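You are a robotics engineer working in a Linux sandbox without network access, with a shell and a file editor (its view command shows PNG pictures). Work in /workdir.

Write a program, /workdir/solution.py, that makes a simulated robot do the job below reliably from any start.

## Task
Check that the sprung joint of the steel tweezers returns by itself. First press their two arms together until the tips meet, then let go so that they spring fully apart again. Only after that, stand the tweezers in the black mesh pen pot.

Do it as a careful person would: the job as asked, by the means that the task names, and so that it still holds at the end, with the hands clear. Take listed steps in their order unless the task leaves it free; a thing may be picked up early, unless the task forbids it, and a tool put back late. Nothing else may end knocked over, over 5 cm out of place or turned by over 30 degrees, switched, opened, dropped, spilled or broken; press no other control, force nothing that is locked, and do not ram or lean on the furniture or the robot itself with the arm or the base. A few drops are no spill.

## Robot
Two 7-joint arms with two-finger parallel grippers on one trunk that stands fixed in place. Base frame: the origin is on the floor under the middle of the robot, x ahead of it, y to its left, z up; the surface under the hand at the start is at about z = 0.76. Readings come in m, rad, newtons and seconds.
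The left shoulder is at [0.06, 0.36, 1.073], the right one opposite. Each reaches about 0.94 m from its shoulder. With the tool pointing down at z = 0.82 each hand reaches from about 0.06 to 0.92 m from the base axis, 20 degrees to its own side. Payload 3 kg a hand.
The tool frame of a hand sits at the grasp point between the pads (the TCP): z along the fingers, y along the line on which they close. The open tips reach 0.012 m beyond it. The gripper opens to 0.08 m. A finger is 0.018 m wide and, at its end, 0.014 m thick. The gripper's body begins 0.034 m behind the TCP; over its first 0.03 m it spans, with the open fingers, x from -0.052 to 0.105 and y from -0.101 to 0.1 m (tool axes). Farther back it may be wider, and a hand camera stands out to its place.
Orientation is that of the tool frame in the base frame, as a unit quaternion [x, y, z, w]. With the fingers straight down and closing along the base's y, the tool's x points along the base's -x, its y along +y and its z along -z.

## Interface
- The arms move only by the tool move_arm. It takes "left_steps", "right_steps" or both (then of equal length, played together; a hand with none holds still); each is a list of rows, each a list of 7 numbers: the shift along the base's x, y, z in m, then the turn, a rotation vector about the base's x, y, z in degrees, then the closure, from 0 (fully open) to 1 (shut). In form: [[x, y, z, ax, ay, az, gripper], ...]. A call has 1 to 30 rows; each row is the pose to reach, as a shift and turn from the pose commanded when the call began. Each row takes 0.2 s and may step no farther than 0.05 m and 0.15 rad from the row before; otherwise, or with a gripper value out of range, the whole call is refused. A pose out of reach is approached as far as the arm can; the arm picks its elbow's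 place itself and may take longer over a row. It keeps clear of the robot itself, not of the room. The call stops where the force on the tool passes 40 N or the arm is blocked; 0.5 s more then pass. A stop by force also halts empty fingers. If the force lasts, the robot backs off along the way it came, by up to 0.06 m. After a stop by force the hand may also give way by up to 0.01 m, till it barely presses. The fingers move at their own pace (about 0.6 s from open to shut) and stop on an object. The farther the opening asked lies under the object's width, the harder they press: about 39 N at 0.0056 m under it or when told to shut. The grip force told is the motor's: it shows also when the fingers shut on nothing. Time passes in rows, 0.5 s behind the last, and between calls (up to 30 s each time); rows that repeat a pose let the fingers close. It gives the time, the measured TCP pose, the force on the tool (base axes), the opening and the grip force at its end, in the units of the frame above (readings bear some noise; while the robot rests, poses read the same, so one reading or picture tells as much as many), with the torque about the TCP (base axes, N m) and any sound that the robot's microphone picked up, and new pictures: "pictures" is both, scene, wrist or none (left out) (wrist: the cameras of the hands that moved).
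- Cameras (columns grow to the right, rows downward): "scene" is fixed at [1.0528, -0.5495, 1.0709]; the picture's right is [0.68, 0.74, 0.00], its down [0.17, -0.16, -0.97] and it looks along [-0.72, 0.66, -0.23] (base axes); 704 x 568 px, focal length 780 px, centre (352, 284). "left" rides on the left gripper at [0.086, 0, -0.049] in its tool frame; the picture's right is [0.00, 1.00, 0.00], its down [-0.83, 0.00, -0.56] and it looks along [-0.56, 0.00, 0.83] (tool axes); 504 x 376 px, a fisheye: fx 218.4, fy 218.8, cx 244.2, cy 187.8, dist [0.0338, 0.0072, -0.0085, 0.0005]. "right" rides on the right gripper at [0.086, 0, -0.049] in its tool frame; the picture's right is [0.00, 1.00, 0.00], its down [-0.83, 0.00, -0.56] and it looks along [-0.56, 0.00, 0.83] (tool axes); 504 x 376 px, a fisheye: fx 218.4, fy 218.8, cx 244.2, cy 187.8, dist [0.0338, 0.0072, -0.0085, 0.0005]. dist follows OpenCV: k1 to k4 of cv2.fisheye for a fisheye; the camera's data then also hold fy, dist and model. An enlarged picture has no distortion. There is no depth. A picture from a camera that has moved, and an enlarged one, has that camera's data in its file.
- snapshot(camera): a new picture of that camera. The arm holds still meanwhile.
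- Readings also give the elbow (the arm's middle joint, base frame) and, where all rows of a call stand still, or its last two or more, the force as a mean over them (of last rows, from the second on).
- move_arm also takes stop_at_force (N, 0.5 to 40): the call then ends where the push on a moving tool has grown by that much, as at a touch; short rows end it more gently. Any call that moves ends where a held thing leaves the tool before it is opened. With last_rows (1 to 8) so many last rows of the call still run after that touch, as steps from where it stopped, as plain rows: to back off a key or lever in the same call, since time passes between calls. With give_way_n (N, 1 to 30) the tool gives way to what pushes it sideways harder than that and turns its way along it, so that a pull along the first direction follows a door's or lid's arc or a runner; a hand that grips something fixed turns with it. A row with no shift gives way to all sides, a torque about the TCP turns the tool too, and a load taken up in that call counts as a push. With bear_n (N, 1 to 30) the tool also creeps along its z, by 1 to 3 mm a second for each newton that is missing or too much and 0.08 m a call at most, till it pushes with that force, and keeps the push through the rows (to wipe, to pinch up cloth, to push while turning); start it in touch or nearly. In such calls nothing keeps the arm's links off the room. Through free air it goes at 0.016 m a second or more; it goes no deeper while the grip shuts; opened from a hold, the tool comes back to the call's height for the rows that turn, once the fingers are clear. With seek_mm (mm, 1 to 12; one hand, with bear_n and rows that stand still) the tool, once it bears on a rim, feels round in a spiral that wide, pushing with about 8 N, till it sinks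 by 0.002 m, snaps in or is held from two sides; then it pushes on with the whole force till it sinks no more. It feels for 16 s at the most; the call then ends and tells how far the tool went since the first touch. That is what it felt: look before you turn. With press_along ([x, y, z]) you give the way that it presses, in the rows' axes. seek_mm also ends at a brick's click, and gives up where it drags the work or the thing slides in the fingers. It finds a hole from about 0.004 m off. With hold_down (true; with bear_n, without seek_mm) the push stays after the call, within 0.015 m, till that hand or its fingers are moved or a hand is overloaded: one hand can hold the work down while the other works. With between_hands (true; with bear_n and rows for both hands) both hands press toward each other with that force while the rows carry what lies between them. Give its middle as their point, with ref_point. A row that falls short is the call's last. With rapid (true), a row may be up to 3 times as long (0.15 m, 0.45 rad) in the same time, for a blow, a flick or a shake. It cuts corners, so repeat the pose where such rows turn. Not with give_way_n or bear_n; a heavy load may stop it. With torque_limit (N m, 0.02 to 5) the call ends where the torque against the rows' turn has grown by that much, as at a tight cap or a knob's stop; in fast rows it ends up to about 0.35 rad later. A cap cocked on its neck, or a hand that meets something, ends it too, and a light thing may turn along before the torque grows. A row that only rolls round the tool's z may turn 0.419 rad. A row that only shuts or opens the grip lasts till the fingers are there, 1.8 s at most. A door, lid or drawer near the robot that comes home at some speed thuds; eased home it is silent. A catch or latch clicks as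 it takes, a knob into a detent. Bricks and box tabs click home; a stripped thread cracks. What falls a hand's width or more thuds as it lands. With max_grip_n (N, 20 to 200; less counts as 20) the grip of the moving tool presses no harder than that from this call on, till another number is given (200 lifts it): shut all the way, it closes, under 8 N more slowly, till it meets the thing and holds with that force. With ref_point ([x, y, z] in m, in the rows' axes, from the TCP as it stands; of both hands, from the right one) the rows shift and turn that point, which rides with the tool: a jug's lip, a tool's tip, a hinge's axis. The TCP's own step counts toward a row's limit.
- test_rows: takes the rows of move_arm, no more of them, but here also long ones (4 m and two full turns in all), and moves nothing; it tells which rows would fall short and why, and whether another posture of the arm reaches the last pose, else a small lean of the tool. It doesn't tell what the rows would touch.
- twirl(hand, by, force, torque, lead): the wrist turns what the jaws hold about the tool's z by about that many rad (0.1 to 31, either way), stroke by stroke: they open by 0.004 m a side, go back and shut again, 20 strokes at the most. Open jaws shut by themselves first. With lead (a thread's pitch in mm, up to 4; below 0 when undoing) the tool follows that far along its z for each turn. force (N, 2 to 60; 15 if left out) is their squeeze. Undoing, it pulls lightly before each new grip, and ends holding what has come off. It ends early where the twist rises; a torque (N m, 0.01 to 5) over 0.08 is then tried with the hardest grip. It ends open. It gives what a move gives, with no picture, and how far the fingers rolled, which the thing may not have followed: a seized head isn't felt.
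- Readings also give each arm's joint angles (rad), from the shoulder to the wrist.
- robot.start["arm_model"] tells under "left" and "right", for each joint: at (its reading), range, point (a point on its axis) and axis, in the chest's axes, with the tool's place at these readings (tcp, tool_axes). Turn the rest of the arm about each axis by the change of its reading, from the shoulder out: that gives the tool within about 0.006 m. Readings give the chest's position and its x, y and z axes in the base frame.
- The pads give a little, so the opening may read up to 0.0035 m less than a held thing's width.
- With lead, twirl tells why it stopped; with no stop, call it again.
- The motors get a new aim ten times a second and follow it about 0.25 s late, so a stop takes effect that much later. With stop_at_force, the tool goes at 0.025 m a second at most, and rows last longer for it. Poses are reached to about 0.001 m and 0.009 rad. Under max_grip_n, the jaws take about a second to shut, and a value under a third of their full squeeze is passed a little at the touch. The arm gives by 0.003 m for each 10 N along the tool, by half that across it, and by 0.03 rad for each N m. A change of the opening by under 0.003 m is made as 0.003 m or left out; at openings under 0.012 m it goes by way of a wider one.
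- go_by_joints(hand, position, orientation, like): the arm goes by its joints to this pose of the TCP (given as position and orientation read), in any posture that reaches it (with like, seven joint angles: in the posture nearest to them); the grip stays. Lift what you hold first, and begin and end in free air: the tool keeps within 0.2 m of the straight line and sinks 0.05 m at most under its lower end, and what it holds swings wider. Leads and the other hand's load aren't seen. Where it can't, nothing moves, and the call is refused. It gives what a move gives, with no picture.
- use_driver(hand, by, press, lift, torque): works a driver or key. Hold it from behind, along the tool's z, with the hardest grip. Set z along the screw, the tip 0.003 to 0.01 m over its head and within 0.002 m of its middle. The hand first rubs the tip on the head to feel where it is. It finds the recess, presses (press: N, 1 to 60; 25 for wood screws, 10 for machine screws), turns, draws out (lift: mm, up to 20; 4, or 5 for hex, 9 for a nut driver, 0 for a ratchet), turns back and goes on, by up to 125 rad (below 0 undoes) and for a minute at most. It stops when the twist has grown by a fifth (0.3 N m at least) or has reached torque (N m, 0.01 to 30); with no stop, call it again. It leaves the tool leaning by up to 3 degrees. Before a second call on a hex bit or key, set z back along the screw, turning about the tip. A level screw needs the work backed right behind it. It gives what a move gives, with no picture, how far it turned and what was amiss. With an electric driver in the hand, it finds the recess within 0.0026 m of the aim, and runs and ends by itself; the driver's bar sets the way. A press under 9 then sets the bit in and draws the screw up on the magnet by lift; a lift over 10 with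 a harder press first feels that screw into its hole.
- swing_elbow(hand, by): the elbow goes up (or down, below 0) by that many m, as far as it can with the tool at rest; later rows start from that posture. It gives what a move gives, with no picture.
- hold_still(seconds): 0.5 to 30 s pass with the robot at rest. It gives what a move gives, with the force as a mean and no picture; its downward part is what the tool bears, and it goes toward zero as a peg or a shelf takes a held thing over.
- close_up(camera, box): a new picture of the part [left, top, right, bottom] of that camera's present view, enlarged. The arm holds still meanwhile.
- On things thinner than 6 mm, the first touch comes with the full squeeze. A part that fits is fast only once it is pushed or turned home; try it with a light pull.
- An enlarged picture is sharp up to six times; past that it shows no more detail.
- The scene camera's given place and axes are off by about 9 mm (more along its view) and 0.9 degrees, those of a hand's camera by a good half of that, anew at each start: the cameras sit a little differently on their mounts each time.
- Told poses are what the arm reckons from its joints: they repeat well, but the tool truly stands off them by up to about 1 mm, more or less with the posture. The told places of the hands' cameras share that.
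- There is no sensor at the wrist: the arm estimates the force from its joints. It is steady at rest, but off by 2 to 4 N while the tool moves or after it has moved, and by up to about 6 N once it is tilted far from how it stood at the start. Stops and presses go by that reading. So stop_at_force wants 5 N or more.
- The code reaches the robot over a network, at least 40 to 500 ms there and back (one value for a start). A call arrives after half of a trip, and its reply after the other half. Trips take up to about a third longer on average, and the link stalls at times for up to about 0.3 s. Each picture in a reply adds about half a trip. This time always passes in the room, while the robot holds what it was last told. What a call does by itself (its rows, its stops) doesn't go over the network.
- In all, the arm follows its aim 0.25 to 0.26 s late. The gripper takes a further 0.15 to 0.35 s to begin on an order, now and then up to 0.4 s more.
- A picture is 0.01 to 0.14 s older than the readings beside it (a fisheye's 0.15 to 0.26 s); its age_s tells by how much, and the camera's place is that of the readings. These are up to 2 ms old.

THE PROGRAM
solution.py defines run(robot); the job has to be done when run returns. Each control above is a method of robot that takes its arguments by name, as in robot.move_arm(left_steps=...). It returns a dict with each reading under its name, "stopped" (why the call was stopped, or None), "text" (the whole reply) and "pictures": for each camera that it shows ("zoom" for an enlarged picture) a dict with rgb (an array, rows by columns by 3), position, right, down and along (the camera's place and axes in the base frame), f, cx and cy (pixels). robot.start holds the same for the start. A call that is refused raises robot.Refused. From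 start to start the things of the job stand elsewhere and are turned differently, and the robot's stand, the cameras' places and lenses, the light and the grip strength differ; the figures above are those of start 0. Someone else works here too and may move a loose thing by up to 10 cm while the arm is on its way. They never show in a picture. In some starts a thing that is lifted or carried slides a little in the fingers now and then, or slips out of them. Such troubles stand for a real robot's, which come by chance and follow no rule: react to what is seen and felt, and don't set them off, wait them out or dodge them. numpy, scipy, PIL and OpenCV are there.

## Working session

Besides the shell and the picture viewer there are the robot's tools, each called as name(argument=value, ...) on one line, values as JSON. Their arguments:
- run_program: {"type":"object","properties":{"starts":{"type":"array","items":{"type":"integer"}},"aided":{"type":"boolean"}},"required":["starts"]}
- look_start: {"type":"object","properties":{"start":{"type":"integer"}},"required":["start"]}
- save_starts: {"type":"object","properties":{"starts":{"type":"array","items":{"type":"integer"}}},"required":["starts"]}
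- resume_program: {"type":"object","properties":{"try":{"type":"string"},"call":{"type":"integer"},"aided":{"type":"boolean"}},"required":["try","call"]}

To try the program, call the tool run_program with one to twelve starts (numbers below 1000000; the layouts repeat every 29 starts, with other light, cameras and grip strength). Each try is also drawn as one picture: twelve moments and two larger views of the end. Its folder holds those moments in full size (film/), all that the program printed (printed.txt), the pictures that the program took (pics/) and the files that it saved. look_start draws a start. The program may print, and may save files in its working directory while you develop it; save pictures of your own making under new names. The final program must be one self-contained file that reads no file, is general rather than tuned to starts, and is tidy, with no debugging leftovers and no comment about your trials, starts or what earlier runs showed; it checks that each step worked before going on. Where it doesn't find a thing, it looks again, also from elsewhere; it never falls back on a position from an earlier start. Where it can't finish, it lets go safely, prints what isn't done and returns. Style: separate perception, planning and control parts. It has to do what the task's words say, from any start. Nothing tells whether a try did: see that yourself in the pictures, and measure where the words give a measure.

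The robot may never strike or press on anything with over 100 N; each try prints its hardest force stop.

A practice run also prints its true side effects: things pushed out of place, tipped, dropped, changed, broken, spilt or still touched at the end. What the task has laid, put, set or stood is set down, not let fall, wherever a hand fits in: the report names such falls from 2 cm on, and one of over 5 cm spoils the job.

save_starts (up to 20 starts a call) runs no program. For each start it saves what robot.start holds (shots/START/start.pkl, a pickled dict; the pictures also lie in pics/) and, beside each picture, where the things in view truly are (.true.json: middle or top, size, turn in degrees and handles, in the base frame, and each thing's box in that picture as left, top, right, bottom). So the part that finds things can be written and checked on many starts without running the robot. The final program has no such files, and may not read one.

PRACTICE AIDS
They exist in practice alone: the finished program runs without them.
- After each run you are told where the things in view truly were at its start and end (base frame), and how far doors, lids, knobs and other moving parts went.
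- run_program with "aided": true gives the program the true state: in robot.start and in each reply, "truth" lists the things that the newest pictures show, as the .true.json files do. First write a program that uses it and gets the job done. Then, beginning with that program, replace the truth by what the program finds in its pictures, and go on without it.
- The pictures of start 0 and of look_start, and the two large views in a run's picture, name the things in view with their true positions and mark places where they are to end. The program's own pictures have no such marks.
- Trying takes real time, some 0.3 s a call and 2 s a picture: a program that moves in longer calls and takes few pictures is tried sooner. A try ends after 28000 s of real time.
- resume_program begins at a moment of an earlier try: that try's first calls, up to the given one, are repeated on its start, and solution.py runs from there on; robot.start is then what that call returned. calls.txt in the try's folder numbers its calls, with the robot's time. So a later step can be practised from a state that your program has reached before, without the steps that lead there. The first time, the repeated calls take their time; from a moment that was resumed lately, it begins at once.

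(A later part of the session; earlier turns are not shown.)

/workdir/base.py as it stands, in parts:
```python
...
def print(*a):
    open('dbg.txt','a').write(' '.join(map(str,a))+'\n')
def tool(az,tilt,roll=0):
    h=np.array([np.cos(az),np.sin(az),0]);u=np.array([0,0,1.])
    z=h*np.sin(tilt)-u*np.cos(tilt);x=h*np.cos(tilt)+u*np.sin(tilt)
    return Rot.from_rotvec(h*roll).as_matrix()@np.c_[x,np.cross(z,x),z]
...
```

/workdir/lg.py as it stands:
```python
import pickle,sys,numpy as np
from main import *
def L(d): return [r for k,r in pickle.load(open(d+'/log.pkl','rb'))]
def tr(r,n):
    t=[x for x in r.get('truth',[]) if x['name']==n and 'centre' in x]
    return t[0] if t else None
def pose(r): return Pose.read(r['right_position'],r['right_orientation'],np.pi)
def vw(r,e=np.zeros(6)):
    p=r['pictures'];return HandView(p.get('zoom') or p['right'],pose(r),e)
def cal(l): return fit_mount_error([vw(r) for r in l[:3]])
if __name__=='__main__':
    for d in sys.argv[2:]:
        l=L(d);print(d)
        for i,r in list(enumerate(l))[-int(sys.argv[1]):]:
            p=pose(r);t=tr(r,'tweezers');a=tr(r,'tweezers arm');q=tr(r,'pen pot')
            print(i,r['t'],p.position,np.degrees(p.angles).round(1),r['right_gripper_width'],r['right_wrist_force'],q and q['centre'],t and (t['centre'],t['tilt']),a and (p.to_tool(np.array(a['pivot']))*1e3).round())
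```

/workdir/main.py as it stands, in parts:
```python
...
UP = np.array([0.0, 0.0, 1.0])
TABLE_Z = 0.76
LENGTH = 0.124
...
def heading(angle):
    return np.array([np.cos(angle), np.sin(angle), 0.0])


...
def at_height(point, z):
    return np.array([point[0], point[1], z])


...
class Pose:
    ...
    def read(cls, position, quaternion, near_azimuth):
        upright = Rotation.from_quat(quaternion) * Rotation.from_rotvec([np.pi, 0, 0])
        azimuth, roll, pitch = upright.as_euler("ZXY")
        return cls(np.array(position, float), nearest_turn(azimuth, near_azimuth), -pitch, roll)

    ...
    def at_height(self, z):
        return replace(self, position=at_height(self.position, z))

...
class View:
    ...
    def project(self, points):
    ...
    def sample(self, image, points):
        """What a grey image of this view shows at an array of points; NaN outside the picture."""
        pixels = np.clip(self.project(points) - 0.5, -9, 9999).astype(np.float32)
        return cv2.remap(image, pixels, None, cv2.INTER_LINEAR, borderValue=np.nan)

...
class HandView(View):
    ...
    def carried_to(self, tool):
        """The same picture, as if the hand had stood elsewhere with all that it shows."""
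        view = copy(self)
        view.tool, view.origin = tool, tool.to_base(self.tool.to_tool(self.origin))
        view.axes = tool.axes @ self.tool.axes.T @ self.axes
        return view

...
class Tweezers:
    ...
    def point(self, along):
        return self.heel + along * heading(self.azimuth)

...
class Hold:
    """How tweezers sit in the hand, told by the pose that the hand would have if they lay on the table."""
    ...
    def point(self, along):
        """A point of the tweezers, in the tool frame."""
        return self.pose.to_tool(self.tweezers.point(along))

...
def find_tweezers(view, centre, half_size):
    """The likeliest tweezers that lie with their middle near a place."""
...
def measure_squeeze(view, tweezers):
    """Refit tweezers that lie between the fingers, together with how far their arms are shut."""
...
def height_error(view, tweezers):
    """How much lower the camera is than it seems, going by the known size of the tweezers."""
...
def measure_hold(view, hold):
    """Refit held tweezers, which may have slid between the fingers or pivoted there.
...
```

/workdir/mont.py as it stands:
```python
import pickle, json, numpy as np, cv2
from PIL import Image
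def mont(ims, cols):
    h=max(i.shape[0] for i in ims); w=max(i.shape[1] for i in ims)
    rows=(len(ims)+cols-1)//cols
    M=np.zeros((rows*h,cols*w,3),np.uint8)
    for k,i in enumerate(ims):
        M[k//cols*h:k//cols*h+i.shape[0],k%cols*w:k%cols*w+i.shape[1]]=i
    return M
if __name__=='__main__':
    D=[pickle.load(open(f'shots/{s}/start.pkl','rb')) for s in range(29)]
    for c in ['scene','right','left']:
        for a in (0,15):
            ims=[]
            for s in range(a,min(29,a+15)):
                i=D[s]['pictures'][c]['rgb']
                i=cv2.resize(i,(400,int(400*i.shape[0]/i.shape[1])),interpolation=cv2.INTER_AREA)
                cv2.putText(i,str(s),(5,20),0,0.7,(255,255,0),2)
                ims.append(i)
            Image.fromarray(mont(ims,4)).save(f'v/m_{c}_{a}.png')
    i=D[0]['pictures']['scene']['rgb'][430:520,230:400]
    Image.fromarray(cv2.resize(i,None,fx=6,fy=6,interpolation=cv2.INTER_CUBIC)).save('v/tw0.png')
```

run_program(starts=[1007,2013,35021,47777,58003,600123,712345,84521,9150,123456,999001,31415])

```text
start 1007: the program ran to its end; ended at 103 s after 60 calls; force stops 0; side effects: none; picture: runs/011_start1007/film.png
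truly, at the start (base frame, m): tweezers arm middle [0.591, -0.066, 0.767], turned to -0.0 degrees (shut 0.0, open 4.0); tweezers middle [0.584, -0.056, 0.767], turned 0.0 degrees; pen pot top [0.415, 0.066, 0.764], turned 128.0 degrees; plywood disc middle [0.55, -0.25, 0.763], turned -50.0 degrees; plywood disc middle [0.68, -0.25, 0.763], turned -90.0 degrees; plastic grass tuft middle [0.677, 0.083, 0.769], turned -102.0 degrees; bulb tester switch middle [0.795, -0.24, 0.785], turned to -11.0 degrees (shut -11.0, open 11.0); hard rubber glue board middle [0.59, -0.06, 0.761], turned -88.0 degrees; glue gun trigger middle [0.806, 0.129, 0.776], turned to -0.0 degrees (shut 0.0, open 20.0); glue gun middle [0.796, 0.12, 0.776], turned -90.0 degrees; pen pot middle [0.415, 0.066, 0.809], turned 128.0 degrees; glue gun cord middle [0.829, 0.129, 0.774]; glue stick in the gun middle [0.824, 0.055, 0.774], slid to -0.0 (shut 0.0, open 0.045); bulb tester cord middle [0.948, -0.262, 0.808]
truly, at the end (base frame, m): tweezers arm middle [0.396, 0.077, 0.833], turned to -0.0 degrees (shut 0.0, open 4.0); tweezers middle [0.401, 0.084, 0.825], turned -109.0 degrees; pen pot top [0.415, 0.066, 0.764], turned 128.0 degrees; pen pot middle [0.415, 0.066, 0.809], turned 128.0 degrees; hard rubber glue board middle [0.59, -0.06, 0.761], turned -88.0 degrees; plastic grass tuft middle [0.677, 0.083, 0.769], turned -102.0 degrees; glue gun switch middle [0.765, 0.108, 0.788], slid to -0.0 (shut 0.0, open 0.006); wide craft stick middle [0.613, 0.613, 0.761], turned -23.0 degrees
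truly, parts that move: tweezers arm turns from 0 (shut) to 4 (open) degrees: -0 at the start, -0 to 4.1 on the way, -0 at the end; bulb tester switch turns from -11 (shut) to 11 (open) degrees: -11 at the start, -11 to -11 on the way, -11 at the end; glue gun trigger turns from 0 (shut) to 20 (open) degrees: -0 at the start, -0 to -0 on the way, -0 at the end; glue stick in the gun slides from 0 (shut) to 45 (open) mm: -0 at the start, -0 to -0 on the way, -0 at the end; socket box switch turns from -11 (shut) to 11 (open) degrees: 11 at the start, 11 to 11 on the way, 11 at the end; glue gun switch slides from 0 (shut) to 6 (open) mm: -0 at the start, -0 to -0 on the way, -0 at the end
Done: the tips met and sprang apart, and the tweezers stand in the pot.

start 2013: the program ran to its end; ended at 95 s after 71 calls; force stops 0; side effects: none; picture: runs/011_start2013/film.png
truly, at the start (base frame, m): tweezers arm middle [0.591, -0.066, 0.767], turned to -0.0 degrees (shut 0.0, open 4.0); tweezers middle [0.584, -0.056, 0.767], turned 0.0 degrees; pen pot top [0.384, 0.284, 0.764], turned 99.0 degrees; plywood disc middle [0.55, -0.25, 0.763], turned -50.0 degrees; plywood disc middle [0.68, -0.25, 0.763], turned -90.0 degrees; bulb tester switch middle [0.794, -0.24, 0.785], turned to -11.0 degrees (shut -11.0, open 11.0); plastic grass tuft middle [0.677, 0.083, 0.769], turned -102.0 degrees; glue gun switch middle [0.765, 0.108, 0.788], slid to -0.0 (shut 0.0, open 0.006); glue gun trigger middle [0.806, 0.129, 0.776], turned to -0.0 degrees (shut 0.0, open 20.0); pen pot middle [0.384, 0.284, 0.809], turned 99.0 degrees; glue gun middle [0.796, 0.12, 0.776], turned -90.0 degrees; hard rubber glue board middle [0.59, -0.06, 0.761], turned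 -88.0 degrees; glue gun cord middle [0.829, 0.128, 0.774]; glue stick in the gun middle [0.824, 0.055, 0.774], slid to -0.0 (shut 0.0, open 0.045); bulb tester cord middle [0.948, -0.262, 0.808]; wide craft stick middle [0.614, 0.613, 0.761], turned -23.0 degrees
truly, at the end (base frame, m): tweezers arm middle [0.37, 0.301, 0.831], turned to -0.0 degrees (shut 0.0, open 4.0); tweezers middle [0.379, 0.301, 0.823], turned -155.0 degrees; pen pot top [0.384, 0.284, 0.764], turned 99.0 degrees; pen pot middle [0.384, 0.284, 0.809], turned 99.0 degrees; plastic grass tuft middle [0.677, 0.083, 0.769], turned -102.0 degrees; wide craft stick middle [0.614, 0.613, 0.761], turned -23.0 degrees
truly, parts that move: tweezers arm turns from 0 (shut) to 4 (open) degrees: -0 at the start, -0 to 4.1 on the way, -0 at the end; bulb tester switch turns from -11 (shut) to 11 (open) degrees: -11 at the start, -11 to -11 on the way, -11 at the end; glue gun switch slides from 0 (shut) to 6 (open) mm: -0 at the start, -0 to -0 on the way, -0 at the end; glue gun trigger turns from 0 (shut) to 20 (open) degrees: -0 at the start, -0 to -0 on the way, -0 at the end; glue stick in the gun slides from 0 (shut) to 45 (open) mm: -0 at the start, -0 to -0 on the way, -0 at the end; socket box switch turns from -11 (shut) to 11 (open) degrees: 11 at the start, 11 to 11 on the way, 11 at the end
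Done: the tips met and sprang apart, and the tweezers stand in the pot.

start 35021: the program ran to its end; ended at 103 s after 64 calls; force stops 0; side effects: none; picture: runs/011_start35021/film.png
truly, at the start (base frame, m): tweezers arm middle [0.591, -0.116, 0.767], turned to -0.0 degrees (shut 0.0, open 4.0); tweezers middle [0.584, -0.106, 0.767], turned 0.0 degrees; pen pot top [0.412, 0.257, 0.764], turned -155.0 degrees; pen pot middle [0.412, 0.257, 0.809], turned -155.0 degrees; plywood disc middle [0.55, -0.3, 0.763], turned -50.0 degrees; plywood disc middle [0.68, -0.3, 0.763], turned -90.0 degrees; hard rubber glue board middle [0.59, -0.11, 0.761], turned -88.0 degrees; bulb tester switch middle [0.794, -0.29, 0.785], turned to -11.0 degrees (shut -11.0, open 11.0); plastic grass tuft middle [0.677, 0.033, 0.769], turned -102.0 degrees; glue gun trigger middle [0.806, 0.079, 0.776], turned to -0.0 degrees (shut 0.0, open 20.0); glue gun middle [0.796, 0.07, 0.776], turned -90.0 degrees
truly, at the end (base frame, m): tweezers arm middle [0.399, 0.272, 0.828], turned to -0.0 degrees (shut 0.0, open 4.0); tweezers middle [0.409, 0.268, 0.823], turned 172.0 degrees; pen pot top [0.412, 0.257, 0.764], turned -155.0 degrees; pen pot middle [0.412, 0.257, 0.809], turned -155.0 degrees; wide craft stick middle [0.614, 0.563, 0.761], turned -23.0 degrees
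truly, parts that move: tweezers arm turns from 0 (shut) to 4 (open) degrees: -0 at the start, -0 to 4.1 on the way, -0 at the end; bulb tester switch turns from -11 (shut) to 11 (open) degrees: -11 at the start, -11 to -11 on the way, -11 at the end; glue gun trigger turns from 0 (shut) to 20 (open) degrees: -0 at the start, -0 to -0 on the way, -0 at the end; glue stick in the gun slides from 0 (shut) to 45 (open) mm: -0 at the start, -0 to -0 on the way, -0 at the end; socket box switch turns from -11 (shut) to 11 (open) degrees: 11 at the start, 11 to 11 on the way, 11 at the end; glue gun switch slides from 0 (shut) to 6 (open) mm: -0 at the start, -0 to -0 on the way, -0 at the end
Done: the tips met and sprang apart, and the tweezers stand in the pot.

start 47777: the program ran to its end; ended at 97 s after 60 calls; force stops 0; side effects: none; picture: runs/011_start47777/film.png
truly, at the start (base frame, m): tweezers arm middle [0.591, -0.166, 0.767], turned to -0.0 degrees (shut 0.0, open 4.0); tweezers middle [0.584, -0.156, 0.767], turned 0.0 degrees; pen pot top [0.318, -0.005, 0.764], turned 157.0 degrees; plywood disc middle [0.55, -0.35, 0.763], turned -50.0 degrees; plastic grass tuft middle [0.677, -0.017, 0.769], turned -102.0 degrees; plywood disc middle [0.68, -0.35, 0.763], turned -90.0 degrees; glue gun trigger middle [0.806, 0.029, 0.776], turned to -0.0 degrees (shut 0.0, open 20.0); glue gun middle [0.796, 0.02, 0.776], turned -90.0 degrees; pen pot middle [0.318, -0.005, 0.809], turned 157.0 degrees; glue gun cord middle [0.829, 0.029, 0.774]; hard rubber glue board middle [0.59, -0.16, 0.761], turned -88.0 degrees; glue stick in the gun middle [0.824, -0.045, 0.774], slid to -0.0 (shut 0.0, open 0.045); bulb tester switch middle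 [0.795, -0.34, 0.785], turned to -11.0 degrees (shut -11.0, open 11.0)
truly, at the end (base frame, m): tweezers arm middle [0.298, -0.004, 0.833], turned to -0.0 degrees (shut 0.0, open 4.0); tweezers middle [0.299, 0.004, 0.824], turned -75.0 degrees; pen pot top [0.318, -0.005, 0.764], turned 157.0 degrees; pen pot middle [0.318, -0.005, 0.809], turned 157.0 degrees; hard rubber glue board middle [0.59, -0.16, 0.761], turned -88.0 degrees
truly, parts that move: tweezers arm turns from 0 (shut) to 4 (open) degrees: -0 at the start, -0 to 4.1 on the way, -0 at the end; glue gun trigger turns from 0 (shut) to 20 (open) degrees: -0 at the start, -0 to -0 on the way, -0 at the end; glue stick in the gun slides from 0 (shut) to 45 (open) mm: -0 at the start, -0 to -0 on the way, -0 at the end; bulb tester switch turns from -11 (shut) to 11 (open) degrees: -11 at the start, -11 to -11 on the way, -11 at the end; glue gun switch slides from 0 (shut) to 6 (open) mm: -0 at the start, -0 to -0 on the way, -0 at the end
Done: the tips met and sprang apart, and the tweezers stand in the pot.

start 58003: the program ran to its end; ended at 104 s after 61 calls; force stops 0; side effects: none; picture: runs/011_start58003/film.png
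truly, at the start (base frame, m): tweezers arm middle [0.641, -0.116, 0.767], turned to -0.0 degrees (shut 0.0, open 4.0); tweezers middle [0.634, -0.106, 0.767], turned 0.0 degrees; pen pot top [0.443, 0.044, 0.764], turned -95.0 degrees; wood chip middle [0.722, 0.226, 0.761], turned -90.0 degrees; plastic grass tuft middle [0.727, 0.033, 0.769], turned -102.0 degrees; glue gun switch middle [0.815, 0.058, 0.788], slid to -0.0 (shut 0.0, open 0.006); plywood disc middle [0.6, -0.3, 0.763], turned -50.0 degrees; glue gun trigger middle [0.856, 0.079, 0.776], turned to -0.0 degrees (shut 0.0, open 20.0); glue gun middle [0.846, 0.07, 0.776], turned -90.0 degrees; plywood disc middle [0.73, -0.3, 0.763], turned -90.0 degrees; glue gun cord middle [0.879, 0.078, 0.774]; pen pot middle [0.443, 0.044, 0.809], turned -95.0 degrees; glue stick in the gun middle [0.874, 0.005, 0.774], slid to -0.0 (shut 0.0, open 0.045); bulb tester switch middle [0.844, -0.29, 0.785], turned to -11.0 degrees (shut -11.0, open 11.0); hard rubber glue board middle [0.64, -0.11, 0.761], turned -88.0 degrees
truly, at the end (base frame, m): tweezers arm middle [0.423, 0.056, 0.829], turned to -0.0 degrees (shut 0.0, open 4.0); tweezers middle [0.433, 0.054, 0.824], turned -180.0 degrees; pen pot top [0.443, 0.044, 0.764], turned -95.0 degrees; pen pot middle [0.443, 0.044, 0.809], turned -95.0 degrees; hard rubber glue board middle [0.64, -0.11, 0.761], turned -88.0 degrees; plastic grass tuft middle [0.727, 0.033, 0.769], turned -102.0 degrees
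truly, parts that move: tweezers arm turns from 0 (shut) to 4 (open) degrees: -0 at the start, -0 to 4.1 on the way, -0 at the end; glue gun switch slides from 0 (shut) to 6 (open) mm: -0 at the start, -0 to -0 on the way, -0 at the end; glue gun trigger turns from 0 (shut) to 20 (open) degrees: -0 at the start, -0 to -0 on the way, -0 at the end; glue stick in the gun slides from 0 (shut) to 45 (open) mm: -0 at the start, -0 to -0 on the way, -0 at the end; bulb tester switch turns from -11 (shut) to 11 (open) degrees: -11 at the start, -11 to -11 on the way, -11 at the end
Done: the tips met and sprang apart, and the tweezers stand in the pot.

start 600123: the program ran to its end; ended at 116 s after 60 calls; force stops 0; side effects: none; picture: runs/011_start600123/film.png
truly, at the start (base frame, m): tweezers arm middle [0.591, -0.166, 0.767], turned to -0.0 degrees (shut 0.0, open 4.0); tweezers middle [0.584, -0.156, 0.767], turned 0.0 degrees; pen pot top [0.298, -0.077, 0.764], turned 66.0 degrees; plastic grass tuft middle [0.677, -0.017, 0.769], turned -102.0 degrees; glue gun switch middle [0.765, 0.008, 0.788], slid to -0.0 (shut 0.0, open 0.006); plywood disc middle [0.55, -0.35, 0.763], turned -50.0 degrees; hard rubber glue board middle [0.59, -0.16, 0.761], turned -88.0 degrees; pen pot middle [0.298, -0.077, 0.809], turned 66.0 degrees; glue gun trigger middle [0.806, 0.029, 0.776], turned to -0.0 degrees (shut 0.0, open 20.0); glue gun middle [0.796, 0.02, 0.776], turned -90.0 degrees; glue gun cord middle [0.829, 0.029, 0.774]; glue stick in the gun middle [0.824, -0.045, 0.774], slid to -0.0 (shut 0.0, open 0.045); plywood disc middle [0.68, -0.35, 0.763], turned -90.0 degrees
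truly, at the end (base frame, m): tweezers arm middle [0.288, -0.077, 0.824], turned to -0.0 degrees (shut 0.0, open 4.0); tweezers middle [0.291, -0.068, 0.818], turned -74.0 degrees; pen pot top [0.298, -0.077, 0.764], turned 66.0 degrees; pen pot middle [0.298, -0.077, 0.809], turned 66.0 degrees; hard rubber glue board middle [0.59, -0.16, 0.761], turned -88.0 degrees
truly, parts that move: tweezers arm turns from 0 (shut) to 4 (open) degrees: -0 at the start, -0 to 4.1 on the way, -0 at the end; glue gun switch slides from 0 (shut) to 6 (open) mm: -0 at the start, -0 to -0 on the way, -0 at the end; glue gun trigger turns from 0 (shut) to 20 (open) degrees: -0 at the start, -0 to -0 on the way, -0 at the end; glue stick in the gun slides from 0 (shut) to 45 (open) mm: -0 at the start, -0 to -0 on the way, -0 at the end; bulb tester switch turns from -11 (shut) to 11 (open) degrees: -11 at the start, -11 to -11 on the way, -11 at the end
Done: the tips met and sprang apart, and the tweezers stand in the pot.

start 712345: the program ran to its end; ended at 93 s after 64 calls; force stops 0; side effects: none; picture: runs/011_start712345/film.png
truly, at the start (base frame, m): tweezers arm middle [0.591, -0.116, 0.767], turned to -0.0 degrees (shut 0.0, open 4.0); tweezers middle [0.584, -0.106, 0.767], turned 0.0 degrees; pen pot top [0.412, 0.257, 0.764], turned -155.0 degrees; pen pot middle [0.412, 0.257, 0.809], turned -155.0 degrees; plastic grass tuft middle [0.677, 0.033, 0.769], turned -102.0 degrees; glue gun switch middle [0.765, 0.058, 0.788], slid to -0.0 (shut 0.0, open 0.006); glue gun trigger middle [0.806, 0.079, 0.776], turned to -0.0 degrees (shut 0.0, open 20.0); plywood disc middle [0.55, -0.3, 0.763], turned -50.0 degrees; glue gun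 cord middle [0.829, 0.078, 0.774]; glue gun middle [0.796, 0.07, 0.776], turned -90.0 degrees; plywood disc middle [0.68, -0.3, 0.763], turned -90.0 degrees; hard rubber glue board middle [0.59, -0.11, 0.761], turned -88.0 degrees; bulb tester switch middle [0.794, -0.29, 0.785], turned to -11.0 degrees (shut -11.0, open 11.0); glue stick in the gun middle [0.824, 0.005, 0.774], slid to -0.0 (shut 0.0, open 0.045); wide craft stick middle [0.614, 0.563, 0.761], turned -23.0 degrees
truly, at the end (base frame, m): tweezers arm middle [0.398, 0.28, 0.835], turned to -0.0 degrees (shut 0.0, open 4.0); tweezers middle [0.405, 0.282, 0.826], turned -151.0 degrees; pen pot top [0.412, 0.257, 0.764], turned -155.0 degrees; pen pot middle [0.412, 0.257, 0.809], turned -155.0 degrees; wide craft stick middle [0.614, 0.563, 0.761], turned -23.0 degrees
truly, parts that move: tweezers arm turns from 0 (shut) to 4 (open) degrees: -0 at the start, -0 to 4.1 on the way, -0 at the end; glue gun switch slides from 0 (shut) to 6 (open) mm: -0 at the start, -0 to -0 on the way, -0 at the end; glue gun trigger turns from 0 (shut) to 20 (open) degrees: -0 at the start, -0 to -0 on the way, -0 at the end; bulb tester switch turns from -11 (shut) to 11 (open) degrees: -11 at the start, -11 to -11 on the way, -11 at the end; glue stick in the gun slides from 0 (shut) to 45 (open) mm: -0 at the start, -0 to -0 on the way, -0 at the end; socket box switch turns from -11 (shut) to 11 (open) degrees: 11 at the start, 11 to 11 on the way, 11 at the end
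Done: the tips met and sprang apart, and the tweezers stand in the pot.

start 84521: the program ran to its end; ended at 95 s after 61 calls; force stops 0; side effects: none; picture: runs/011_start84521/film.png
truly, at the start (base frame, m): tweezers arm middle [0.591, -0.066, 0.767], turned to -0.0 degrees (shut 0.0, open 4.0); tweezers middle [0.584, -0.056, 0.767], turned 0.0 degrees; pen pot top [0.34, 0.153, 0.764], turned -64.0 degrees; plywood disc middle [0.68, -0.25, 0.763], turned -90.0 degrees; plywood disc middle [0.55, -0.25, 0.763], turned -50.0 degrees; bulb tester switch middle [0.794, -0.24, 0.785], turned to -11.0 degrees (shut -11.0, open 11.0); hard rubber glue board middle [0.59, -0.06, 0.761], turned -88.0 degrees; pen pot middle [0.34, 0.153, 0.809], turned -64.0 degrees; plastic grass tuft middle [0.677, 0.083, 0.769], turned -102.0 degrees; bulb tester cord middle [0.948, -0.262, 0.808]; glue gun trigger middle [0.806, 0.129, 0.776], turned to -0.0 degrees (shut 0.0, open 20.0); glue gun middle [0.796, 0.12, 0.776], turned -90.0 degrees; glue gun cord middle [0.829, 0.128, 0.774]; glue stick in the gun middle [0.824, 0.055, 0.774], slid to -0.0 (shut 0.0, open 0.045); bulb tester plug middle [1.02, -0.22, 0.814], turned -90.0 degrees; socket box switch middle [1.02, -0.295, 0.796], turned to 11.0 degrees (shut -11.0, open 11.0)
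truly, at the end (base frame, m): tweezers arm middle [0.315, 0.164, 0.834], turned to -0.0 degrees (shut 0.0, open 4.0); tweezers middle [0.32, 0.171, 0.826], turned -118.0 degrees; pen pot top [0.34, 0.153, 0.764], turned -64.0 degrees; pen pot middle [0.34, 0.153, 0.809], turned -64.0 degrees; wide craft stick middle [0.614, 0.613, 0.761], turned -23.0 degrees
truly, parts that move: tweezers arm turns from 0 (shut) to 4 (open) degrees: -0 at the start, -0 to 4.1 on the way, -0 at the end; bulb tester switch turns from -11 (shut) to 11 (open) degrees: -11 at the start, -11 to -11 on the way, -11 at the end; glue gun trigger turns from 0 (shut) to 20 (open) degrees: -0 at the start, -0 to -0 on the way, -0 at the end; glue stick in the gun slides from 0 (shut) to 45 (open) mm: -0 at the start, -0 to -0 on the way, -0 at the end; socket box switch turns from -11 (shut) to 11 (open) degrees: 11 at the start, 11 to 11 on the way, 11 at the end; glue gun switch slides from 0 (shut) to 6 (open) mm: -0 at the start, -0 to -0 on the way, -0 at the end
Done: the tips met and sprang apart, and the tweezers stand in the pot.

start 9150: the program ran to its end; ended at 107 s after 61 calls; force stops 0; side effects: none; picture: runs/011_start9150/film.png
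truly, at the start (base frame, m): tweezers arm middle [0.591, -0.066, 0.767], turned to -0.0 degrees (shut 0.0, open 4.0); tweezers middle [0.584, -0.056, 0.767], turned 0.0 degrees; pen pot top [0.34, 0.153, 0.764], turned -64.0 degrees; plywood disc middle [0.55, -0.25, 0.763], turned -50.0 degrees; plywood disc middle [0.68, -0.25, 0.763], turned -90.0 degrees; pen pot middle [0.34, 0.153, 0.809], turned -64.0 degrees; bulb tester switch middle [0.794, -0.24, 0.785], turned to -11.0 degrees (shut -11.0, open 11.0); hard rubber glue board middle [0.59, -0.06, 0.761], turned -88.0 degrees; plastic grass tuft middle [0.677, 0.083, 0.769], turned -102.0 degrees; glue gun switch middle [0.765, 0.108, 0.788], slid to -0.0 (shut 0.0, open 0.006); bulb tester cord middle [0.948, -0.262, 0.808]; glue gun trigger middle [0.806, 0.129, 0.776], turned to -0.0 degrees (shut 0.0, open 20.0); glue gun middle [0.796, 0.12, 0.776], turned -90.0 degrees; glue gun cord middle [0.829, 0.128, 0.774]; bulb tester plug middle [1.02, -0.22, 0.814], turned -90.0 degrees
truly, at the end (base frame, m): tweezers arm middle [0.322, 0.162, 0.833], turned to -0.0 degrees (shut 0.0, open 4.0); tweezers middle [0.326, 0.168, 0.823], turned -98.0 degrees; pen pot top [0.34, 0.153, 0.764], turned -64.0 degrees; pen pot middle [0.34, 0.153, 0.809], turned -64.0 degrees; wood chip middle [0.672, 0.276, 0.761], turned -90.0 degrees; wide craft stick middle [0.614, 0.613, 0.761], turned -23.0 degrees
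truly, parts that move: tweezers arm turns from 0 (shut) to 4 (open) degrees: -0 at the start, -0 to 4.1 on the way, -0 at the end; bulb tester switch turns from -11 (shut) to 11 (open) degrees: -11 at the start, -11 to -11 on the way, -11 at the end; glue gun switch slides from 0 (shut) to 6 (open) mm: -0 at the start, -0 to -0 on the way, -0 at the end; glue gun trigger turns from 0 (shut) to 20 (open) degrees: -0 at the start, -0 to -0 on the way, -0 at the end; glue stick in the gun slides from 0 (shut) to 45 (open) mm: -0 at the start, -0 to -0 on the way, -0 at the end; socket box switch turns from -11 (shut) to 11 (open) degrees: 11 at the start, 11 to 11 on the way, 11 at the end
Done: the tips met and sprang apart, and the tweezers stand in the pot.

start 123456: the program ran to its end; ended at 100 s after 60 calls; force stops 0; side effects: none; picture: runs/011_start123456/film.png
truly, at the start (base frame, m): tweezers arm middle [0.641, -0.116, 0.767], turned to -0.0 degrees (shut 0.0, open 4.0); tweezers middle [0.634, -0.106, 0.767], turned 0.0 degrees; pen pot top [0.443, 0.044, 0.764], turned -95.0 degrees; plywood disc middle [0.6, -0.3, 0.763], turned -50.0 degrees; plastic grass tuft middle [0.727, 0.033, 0.769], turned -102.0 degrees; glue gun switch middle [0.815, 0.058, 0.788], slid to -0.0 (shut 0.0, open 0.006); hard rubber glue board middle [0.64, -0.11, 0.761], turned -88.0 degrees; plywood disc middle [0.73, -0.3, 0.763], turned -90.0 degrees; glue gun trigger middle [0.856, 0.079, 0.776], turned to -0.0 degrees (shut 0.0, open 20.0); glue gun middle [0.846, 0.07, 0.776], turned -90.0 degrees; glue gun cord middle [0.879, 0.078, 0.774]; pen pot middle [0.443, 0.044, 0.809], turned -95.0 degrees; glue stick in the gun middle [0.874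, 0.005, 0.774], slid to -0.0 (shut 0.0, open 0.045); bulb tester switch middle [0.844, -0.29, 0.785], turned to -11.0 degrees (shut -11.0, open 11.0); wide craft stick middle [0.664, 0.563, 0.761], turned -23.0 degrees
truly, at the end (base frame, m): tweezers arm middle [0.432, 0.052, 0.823], turned to -0.0 degrees (shut 0.0, open 4.0); tweezers middle [0.443, 0.051, 0.82], turned -168.0 degrees; pen pot top [0.443, 0.044, 0.764], turned -95.0 degrees; pen pot middle [0.443, 0.044, 0.809], turned -95.0 degrees; hard rubber glue board middle [0.64, -0.11, 0.761], turned -88.0 degrees; plastic grass tuft middle [0.727, 0.033, 0.769], turned -102.0 degrees
truly, parts that move: tweezers arm turns from 0 (shut) to 4 (open) degrees: -0 at the start, -0 to 4.1 on the way, -0 at the end; glue gun switch slides from 0 (shut) to 6 (open) mm: -0 at the start, -0 to -0 on the way, -0 at the end; glue gun trigger turns from 0 (shut) to 20 (open) degrees: -0 at the start, -0 to -0 on the way, -0 at the end; glue stick in the gun slides from 0 (shut) to 45 (open) mm: -0 at the start, -0 to -0 on the way, -0 at the end; bulb tester switch turns from -11 (shut) to 11 (open) degrees: -11 at the start, -11 to -11 on the way, -11 at the end
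Done: the tips met and sprang apart, and the tweezers stand in the pot.

start 999001: the program ran to its end; ended at 103 s after 60 calls; force stops 0; side effects: none; picture: runs/011_start999001/film.png
truly, at the start (base frame, m): tweezers arm middle [0.641, -0.116, 0.767], turned to -0.0 degrees (shut 0.0, open 4.0); tweezers middle [0.634, -0.106, 0.767], turned 0.0 degrees; pen pot top [0.5, 0.059, 0.764], turned 176.0 degrees; pen pot middle [0.5, 0.059, 0.809], turned 176.0 degrees; plywood disc middle [0.6, -0.3, 0.763], turned -50.0 degrees; plastic grass tuft middle [0.727, 0.033, 0.769], turned -102.0 degrees; hard rubber glue board middle [0.64, -0.11, 0.761], turned -88.0 degrees; plywood disc middle [0.73, -0.3, 0.763], turned -90.0 degrees; glue gun trigger middle [0.856, 0.079, 0.776], turned to -0.0 degrees (shut 0.0, open 20.0); glue gun middle [0.846, 0.07, 0.776], turned -90.0 degrees; glue gun cord middle [0.879, 0.078, 0.774]; wide craft stick middle [0.664, 0.563, 0.761], turned -23.0 degrees
truly, at the end (base frame, m): tweezers arm middle [0.484, 0.075, 0.833], turned to -0.0 degrees (shut 0.0, open 4.0); tweezers middle [0.491, 0.079, 0.824], turned -131.0 degrees; pen pot top [0.5, 0.059, 0.764], turned 176.0 degrees; pen pot middle [0.5, 0.059, 0.809], turned 176.0 degrees; plastic grass tuft middle [0.727, 0.033, 0.769], turned -102.0 degrees; hard rubber glue board middle [0.64, -0.11, 0.761], turned -88.0 degrees; glue gun switch middle [0.815, 0.058, 0.788], slid to -0.0 (shut 0.0, open 0.006); glue gun trigger middle [0.856, 0.079, 0.776], turned to -0.0 degrees (shut 0.0, open 20.0); glue gun middle [0.846, 0.07, 0.776], turned -90.0 degrees
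truly, parts that move: tweezers arm turns from 0 (shut) to 4 (open) degrees: -0 at the start, -0 to 4.1 on the way, -0 at the end; glue gun trigger turns from 0 (shut) to 20 (open) degrees: -0 at the start, -0 to -0 on the way, -0 at the end; bulb tester switch turns from -11 (shut) to 11 (open) degrees: -11 at the start, -11 to -11 on the way, -11 at the end; glue stick in the gun slides from 0 (shut) to 45 (open) mm: -0 at the start, -0 to -0 on the way, -0 at the end; glue gun switch slides from 0 (shut) to 6 (open) mm: -0 at the start, -0 to -0 on the way, -0 at the end
Done: the tips met and sprang apart, and the tweezers stand in the pot.

start 31415: the program ran to its end; ended at 108 s after 63 calls; force stops 0; side effects: none; picture: runs/011_start31415/film.png
truly, at the start (base frame, m): tweezers arm middle [0.641, -0.116, 0.767], turned to -0.0 degrees (shut 0.0, open 4.0); tweezers middle [0.634, -0.106, 0.767], turned 0.0 degrees; pen pot top [0.358, 0.336, 0.764], turned -12.0 degrees; plywood disc middle [0.6, -0.3, 0.763], turned -50.0 degrees; plastic grass tuft middle [0.727, 0.033, 0.769], turned -102.0 degrees; plywood disc middle [0.73, -0.3, 0.763], turned -90.0 degrees; pen pot middle [0.358, 0.336, 0.809], turned -12.0 degrees; hard rubber glue board middle [0.64, -0.11, 0.761], turned -88.0 degrees; glue gun trigger middle [0.856, 0.079, 0.776], turned to -0.0 degrees (shut 0.0, open 20.0); glue gun middle [0.846, 0.07, 0.776], turned -90.0 degrees; bulb tester switch middle [0.844, -0.29, 0.785], turned to -11.0 degrees (shut -11.0, open 11.0); glue gun cord middle [0.879, 0.078, 0.774]; glue stick in the gun middle [0.874, 0.005, 0.774], slid to -0.0 (shut 0.0, open 0.045)
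truly, at the end (base frame, m): tweezers arm middle [0.346, 0.353, 0.833], turned to -0.0 degrees (shut 0.0, open 4.0); tweezers middle [0.353, 0.358, 0.824], turned -128.0 degrees; pen pot top [0.358, 0.336, 0.764], turned -12.0 degrees; pen pot middle [0.358, 0.336, 0.809], turned -12.0 degrees; wood chip middle [0.722, 0.226, 0.761], turned -90.0 degrees; wide craft stick middle [0.664, 0.563, 0.761], turned -23.0 degrees; wood chip middle [0.736, 0.227, 0.761], turned -90.0 degrees
truly, parts that move: tweezers arm turns from 0 (shut) to 4 (open) degrees: -0 at the start, -0 to 4.1 on the way, -0 at the end; glue gun trigger turns from 0 (shut) to 20 (open) degrees: -0 at the start, -0 to -0 on the way, -0 at the end; bulb tester switch turns from -11 (shut) to 11 (open) degrees: -11 at the start, -11 to -11 on the way, -11 at the end; glue stick in the gun slides from 0 (shut) to 45 (open) mm: -0 at the start, -0 to -0 on the way, -0 at the end; glue gun switch slides from 0 (shut) to 6 (open) mm: -0 at the start, -0 to -0 on the way, -0 at the end
Done: the tips met and sprang apart, and the tweezers stand in the pot.
```

```bash
cd /workdir; cat > sm.py <<'E'
import sys,re
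for d in sys.argv[1:]:
    t=open(d+'/dbg.txt').read()
    f=lambda p:re.findall(p,t)
    print(d[9:].ljust(12),'h',f(r'height_error (\S+)')[0],'tw',' '.join(f(r'find_tweezers.*lie(\S+) sc0(\S+)') and [a+':'+b[1:] for a,b in f(r'find_tweezers.*lie(\S+) sc0(\S+)')]),'| sq',' '.join(a[2:]+'/'+b for a,b in f(r'measure_squeeze.* sc(\S+) sq([^)]+)')),'| hold',' '.join('%s/%s'%x for x in f(r'HOLD\(tilt (\S+).*sc([^)]+)')),'| pot',' '.join(x[2:] for x in f(r'POT.*sc([^)]+)')),'| heel',f(r'heel_evidence (\S+)'),'stops',len(f('stop \d')),'T',len(f(' test ')))
E
python3 sm.py runs/011_*
```

```text
start1007    h 0.002 tw 1:84 1:87 1:97 1:97 1:97 1:90 1:97 | sq 85/-0.06 65/0.90 85/-0.06 98/-0.03 79/0.90 | hold 35.0/0.52 | pot 44 51 57 57 41 46 55 | heel ['0.843'] stops 2 T 0
start123456  h -0.001 tw 1:79 1:88 1:98 1:99 1:99 1:93 1:98 | sq 87/-0.06 69/0.89 87/-0.04 99/-0.06 79/0.89 | hold 37.6/0.69 | pot 48 73 73 73 48 75 80 | heel ['1.220'] stops 2 T 0
start2013    h 0.002 tw 1:92 1:93 1:99 1:98 1:98 1:97 1:98 | sq 86/-0.03 68/0.89 86/-0.04 99/-0.02 81/0.89 | hold 35.0/0.65 40.0/0.68 40.0/0.69 | pot 52 73 80 80 46 72 76 | heel ['0.962'] stops 2 T 4
start31415   h -0.002 tw 1:91 1:95 1:99 1:99 1:99 1:93 1:98 | sq 94/-0.12 79/0.89 93/-0.14 00/-0.08 83/0.89 | hold 35.2/0.70 | pot 44 65 78 78 44 74 76 | heel ['1.014'] stops 2 T 3
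start35021   h -0.001 tw 1:98 1:98 1:90 1:99 | sq 90/-0.07 73/0.90 90/-0.04 00/-0.05 85/0.89 | hold 35.0/0.75 | pot 43 76 70 70 47 74 76 | heel ['1.307'] stops 2 T 3
start47777   h -0.004 tw 1:90 1:89 1:98 1:99 1:99 1:82 1:99 | sq 86/-0.05 68/0.89 85/-0.07 00/-0.06 83/0.88 | hold 35.0/0.64 | pot 46 74 73 73 42 75 80 | heel ['1.401'] stops 3 T 0
start58003   h -0.001 tw 1:94 1:97 1:99 1:99 1:99 1:90 1:99 | sq 90/-0.07 74/0.90 90/-0.07 00/-0.08 85/0.89 | hold 35.0/0.76 | pot 13 69 81 81 43 67 75 | heel ['1.334'] stops 3 T 0
start600123  h -0.001 tw 1:94 1:93 1:98 1:99 1:99 1:91 1:98 | sq 88/-0.10 69/0.90 88/-0.07 99/-0.08 79/0.89 | hold 34.8/0.63 | pot 54 60 58 58 37 63 65 | heel ['0.950'] stops 2 T 0
start712345  h -0.000 tw 1:94 1:94 1:99 1:99 1:99 1:92 1:99 | sq 88/-0.06 70/0.91 89/-0.04 99/-0.07 80/0.90 | hold 35.2/0.62 | pot 41 74 80 80 46 73 80 | heel ['0.686'] stops 2 T 3
start84521   h -0.000 tw 1:89 1:92 1:98 1:99 1:99 1:87 1:99 | sq 87/-0.06 68/0.91 87/-0.04 99/-0.07 85/0.92 | hold 35.0/0.64 | pot 57 71 71 71 46 74 75 | heel ['1.390'] stops 2 T 0
start9150    h -0.002 tw 1:94 1:97 1:99 1:99 1:99 1:92 1:99 | sq 97/-0.06 77/0.91 97/-0.06 00/-0.06 83/0.91 | hold 35.2/0.79 | pot 76 71 69 69 44 69 82 | heel ['1.480'] stops 2 T 0
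start999001  h -0.001 tw 1:84 1:89 1:97 1:98 1:98 1:92 1:98 | sq 85/-0.09 66/0.90 86/-0.08 98/-0.08 81/0.89 | hold 35.2/0.52 | pot 42 54 70 70 42 61 58 | heel ['1.006'] stops 3 T 0/workdir/sm.py:5: SyntaxWarning: invalid escape sequence '\d'
  print(d[9:].ljust(12),'h',f(r'height_error (\S+)')[0],'tw',' '.join(f(r'find_tweezers.*lie(\S+) sc0(\S+)') and [a+':'+b[1:] for a,b in f(r'find_tweezers.*lie(\S+) sc0(\S+)')]),'| sq',' '.join(a[2:]+'/'+b for a,b in f(r'measure_squeeze.* sc(\S+) sq([^)]+)')),'| hold',' '.join('%s/%s'%x for x in f(r'HOLD\(tilt (\S+).*sc([^)]+)')),'| pot',' '.join(x[2:] for x in f(r'POT.*sc([^)]+)')),'| heel',f(r'heel_evidence (\S+)'),'stops',len(f('stop \d')),'T',len(f(' test ')))
```

```bash
cd /workdir; sed -i "s/f('stop \\\\d')/f(r'stop \\\\d')/; s/ sc0(\\\\S+)/ sc.(\\\\S+)/g" sm.py; for d in runs/011_*; do grep find_tweezers $d/dbg.txt | sed 's/.*TW(\[\(.*\)\] az\([0-9.]*\).*/\1/' | awk '{printf "%d,%d ", $1,$2}'; echo; done; sed -n '/aim_at_pot/,$p' runs/011_start2013/dbg.txt | cut -c1-170
```

```text
580,-116 579,-117 580,-117 580,-117 580,-116 580,-117 581,-116 
630,-166 630,-167 631,-166 631,-167 631,-167 631,-167 631,-166 
580,-114 580,-115 580,-115 580,-116 580,-116 580,-115 581,-114 
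631,-167 630,-167 630,-166 630,-166 630,-167 630,-169 630,-166 
581,-167 581,-167 581,-166 581,-167 581,-167 581,-170 582,-166 
581,-218 580,-218 580,-219 580,-218 580,-218 580,-218 578,-217 
631,-168 631,-168 630,-168 631,-167 630,-167 630,-171 631,-167 
580,-217 579,-218 579,-216 579,-216 579,-216 579,-219 580,-216 
579,-165 578,-166 579,-166 579,-164 579,-164 578,-167 578,-165 
580,-117 580,-118 581,-117 581,-116 581,-116 581,-117 580,-116 
580,-116 580,-117 580,-116 580,-115 580,-116 580,-118 581,-116 
630,-167 629,-167 630,-166 630,-167 630,-167 630,-167 630,-167 
  64.7 aim_at_pot
  72.7     measure_hold HOLD(tilt 35.0 tips [63.1 -1.2 60.8] sc0.65) 0.6s pic 16
  74.4     measure_hold HOLD(tilt 40.0 tips [60.  -1.1 68. ] sc0.68) 0.6s pic 17
  76.0     measure_hold HOLD(tilt 40.0 tips [59.7 -1.4 67.7] sc0.69) 0.6s pic 18
  76.0     find_pot POT([384.3 283.6] sc0.80) 0.1s pic 18
  76.0     find_pot POT([384.3 283.6] sc0.80) 0.1s pic 18
  76.0 aim_at_pot -> Placing
  76.0 lower_into_pot Placing
  85.3     find_pot POT([379.6 292.3] sc0.46) 0.1s pic 19
  85.3 lower_into_pot -> True
  85.3 release_and_withdraw
  90.3 stands_in_pot
  93.1       test  row 2, 3 (row 2: the arm is stretched; short by 0.016 m and 0.0 rad; no clear pos
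  95.0     find_pot POT([384.1 283.4] sc0.72) 0.1s pic 21
  95.0     find_pot POT([383.2 285.8] sc0.76) 0.1s pic 21
  95.0     heel_evidence 0.962 0.0s pic 21
  95.0 stands_in_pot -> True
```

View /workdir/runs/011_start600123/film.png

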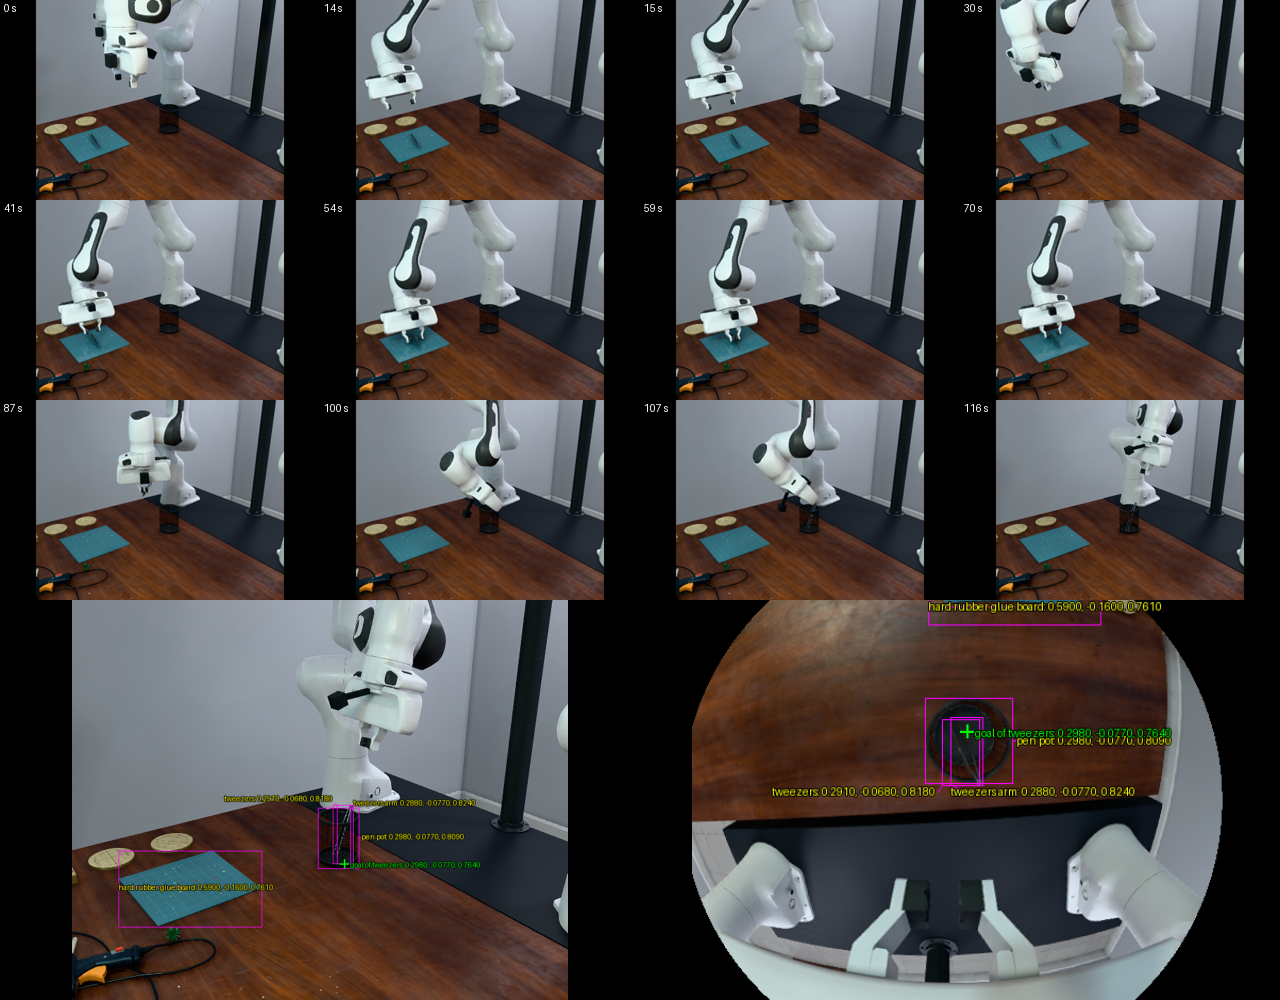

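```bash
cd /workdir; cat > t12.py <<'E'
from lg import *
from mont import mont
from PIL import Image
import re
def calib(l):
    e=cal(l);vo=vw(l[8],e);tw=find_tweezers(vo,at_height(vo.tool.position,TABLE_Z)+0.034*heading(vo.tool.azimuth),0.02)
    for _ in range(2):
        h=height_error(vo,tw);e[:3]-=h*UP@vo.tool.axes;vo=vw(l[8],e);tw=find_tweezers(vo,tw.centre,0.02)
    return e,tw
def overlay(v,holds):
    im=cv2.resize(np.uint8(v.rgb),None,fx=2,fy=2,interpolation=cv2.INTER_CUBIC)
    for H,c,off in zip(holds,((0,255,0),(255,0,0)),(-1,1)):
        vv=v.carried_to(H.pose)
        for s in (0,0.025,0.07,0.107,0.124):
            p=vv.project(H.tweezers.point(s)+0.002*UP)*2
            cv2.line(im,(int(p[0]+off*25),int(p[1])),(int(p[0]+off*60),int(p[1])),c,1)
    return im[:,360:620]
if __name__=='__main__':
  ims=[]
  for d in ('runs/011_start2013','runs/011_start1007'):
    l=L(d);e,tw=calib(l)
    vg=vw(l[15],e);seen=measure_squeeze(vg,tw);hold=Hold(vg.tool,seen);print(hold.point(LENGTH))
    for i in ((16,17) if '2013' in d else (16,)):
        v=vw(l[i],e);m=measure_hold(v,hold);print(m.point(LENGTH));ims.append(overlay(v,(hold,m)))
  Image.fromarray(mont(ims,3)).save('v/a.png')
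E
python3 t12.py
```

```text
[ 0.06908832 -0.000477    0.06493689]
[ 0.06315315 -0.00120111  0.06078156]
[ 0.05994007 -0.00105843  0.0679367 ]
[ 0.06877597 -0.00075807  0.06497879]
[ 0.07110925 -0.00223919  0.0616226 ]
```

View /workdir/v/a.png

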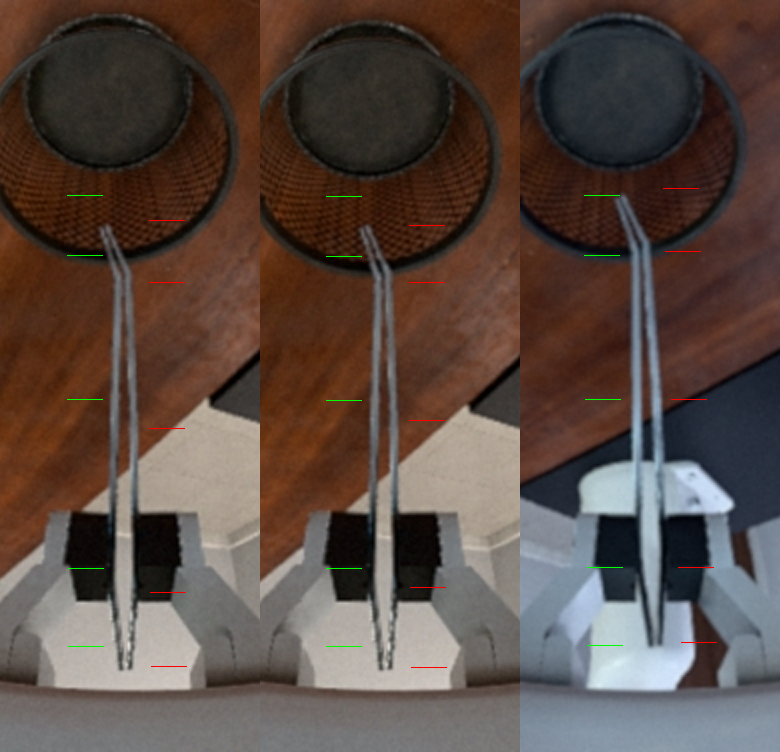

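```bash
cd /workdir; cat > t16.py <<'E'
from t12 import *
import sys
def rect(v,H):
    vv=v.carried_to(H.pose);tw=H.tweezers
    s,t=np.meshgrid(np.arange(0.14,-0.02,-0.00025),np.arange(0.013,-0.013,-0.00025),indexing='ij')
    P=tw.heel+s[...,None]*heading(tw.azimuth)+t[...,None]*heading(tw.azimuth+np.pi/2)+np.interp(s,[0.07,0.124],[0.004,0.0005])[...,None]*UP
    im=np.uint8(np.nan_to_num(vv.sample(np.ascontiguousarray(v.rgb),P)).clip(0,255))
    im=np.uint8(255*(im/255)**0.7)
    for x in (0,0.1235): r=int((0.14-x)/0.00025);im[r,:25]=(0,255,0);im[r,-25:]=(0,255,0)
    return im
ims=[]
for d in sys.argv[1:]:
    l=L(d);e,tw=calib(l)
    vg=vw(l[15],e);seen=measure_squeeze(vg,tw);hold=Hold(vg.tool,seen)
    im=np.hstack([rect(vw(l[i],e),hold) for i in (15,16,len(l)-3)]);cv2.putText(im,d[14:],(2,12),0,0.5,(255,255,0),1);ims.append(im)
Image.fromarray(mont(ims,4)).save('v/a.png')
E
python3 t16.py runs/011_start2013 runs/011_start1007 runs/011_start47777 runs/011_start58003 runs/011_start999001 runs/011_start123456 runs/011_start600123 runs/011_start31415
```

```text
(no output)
```

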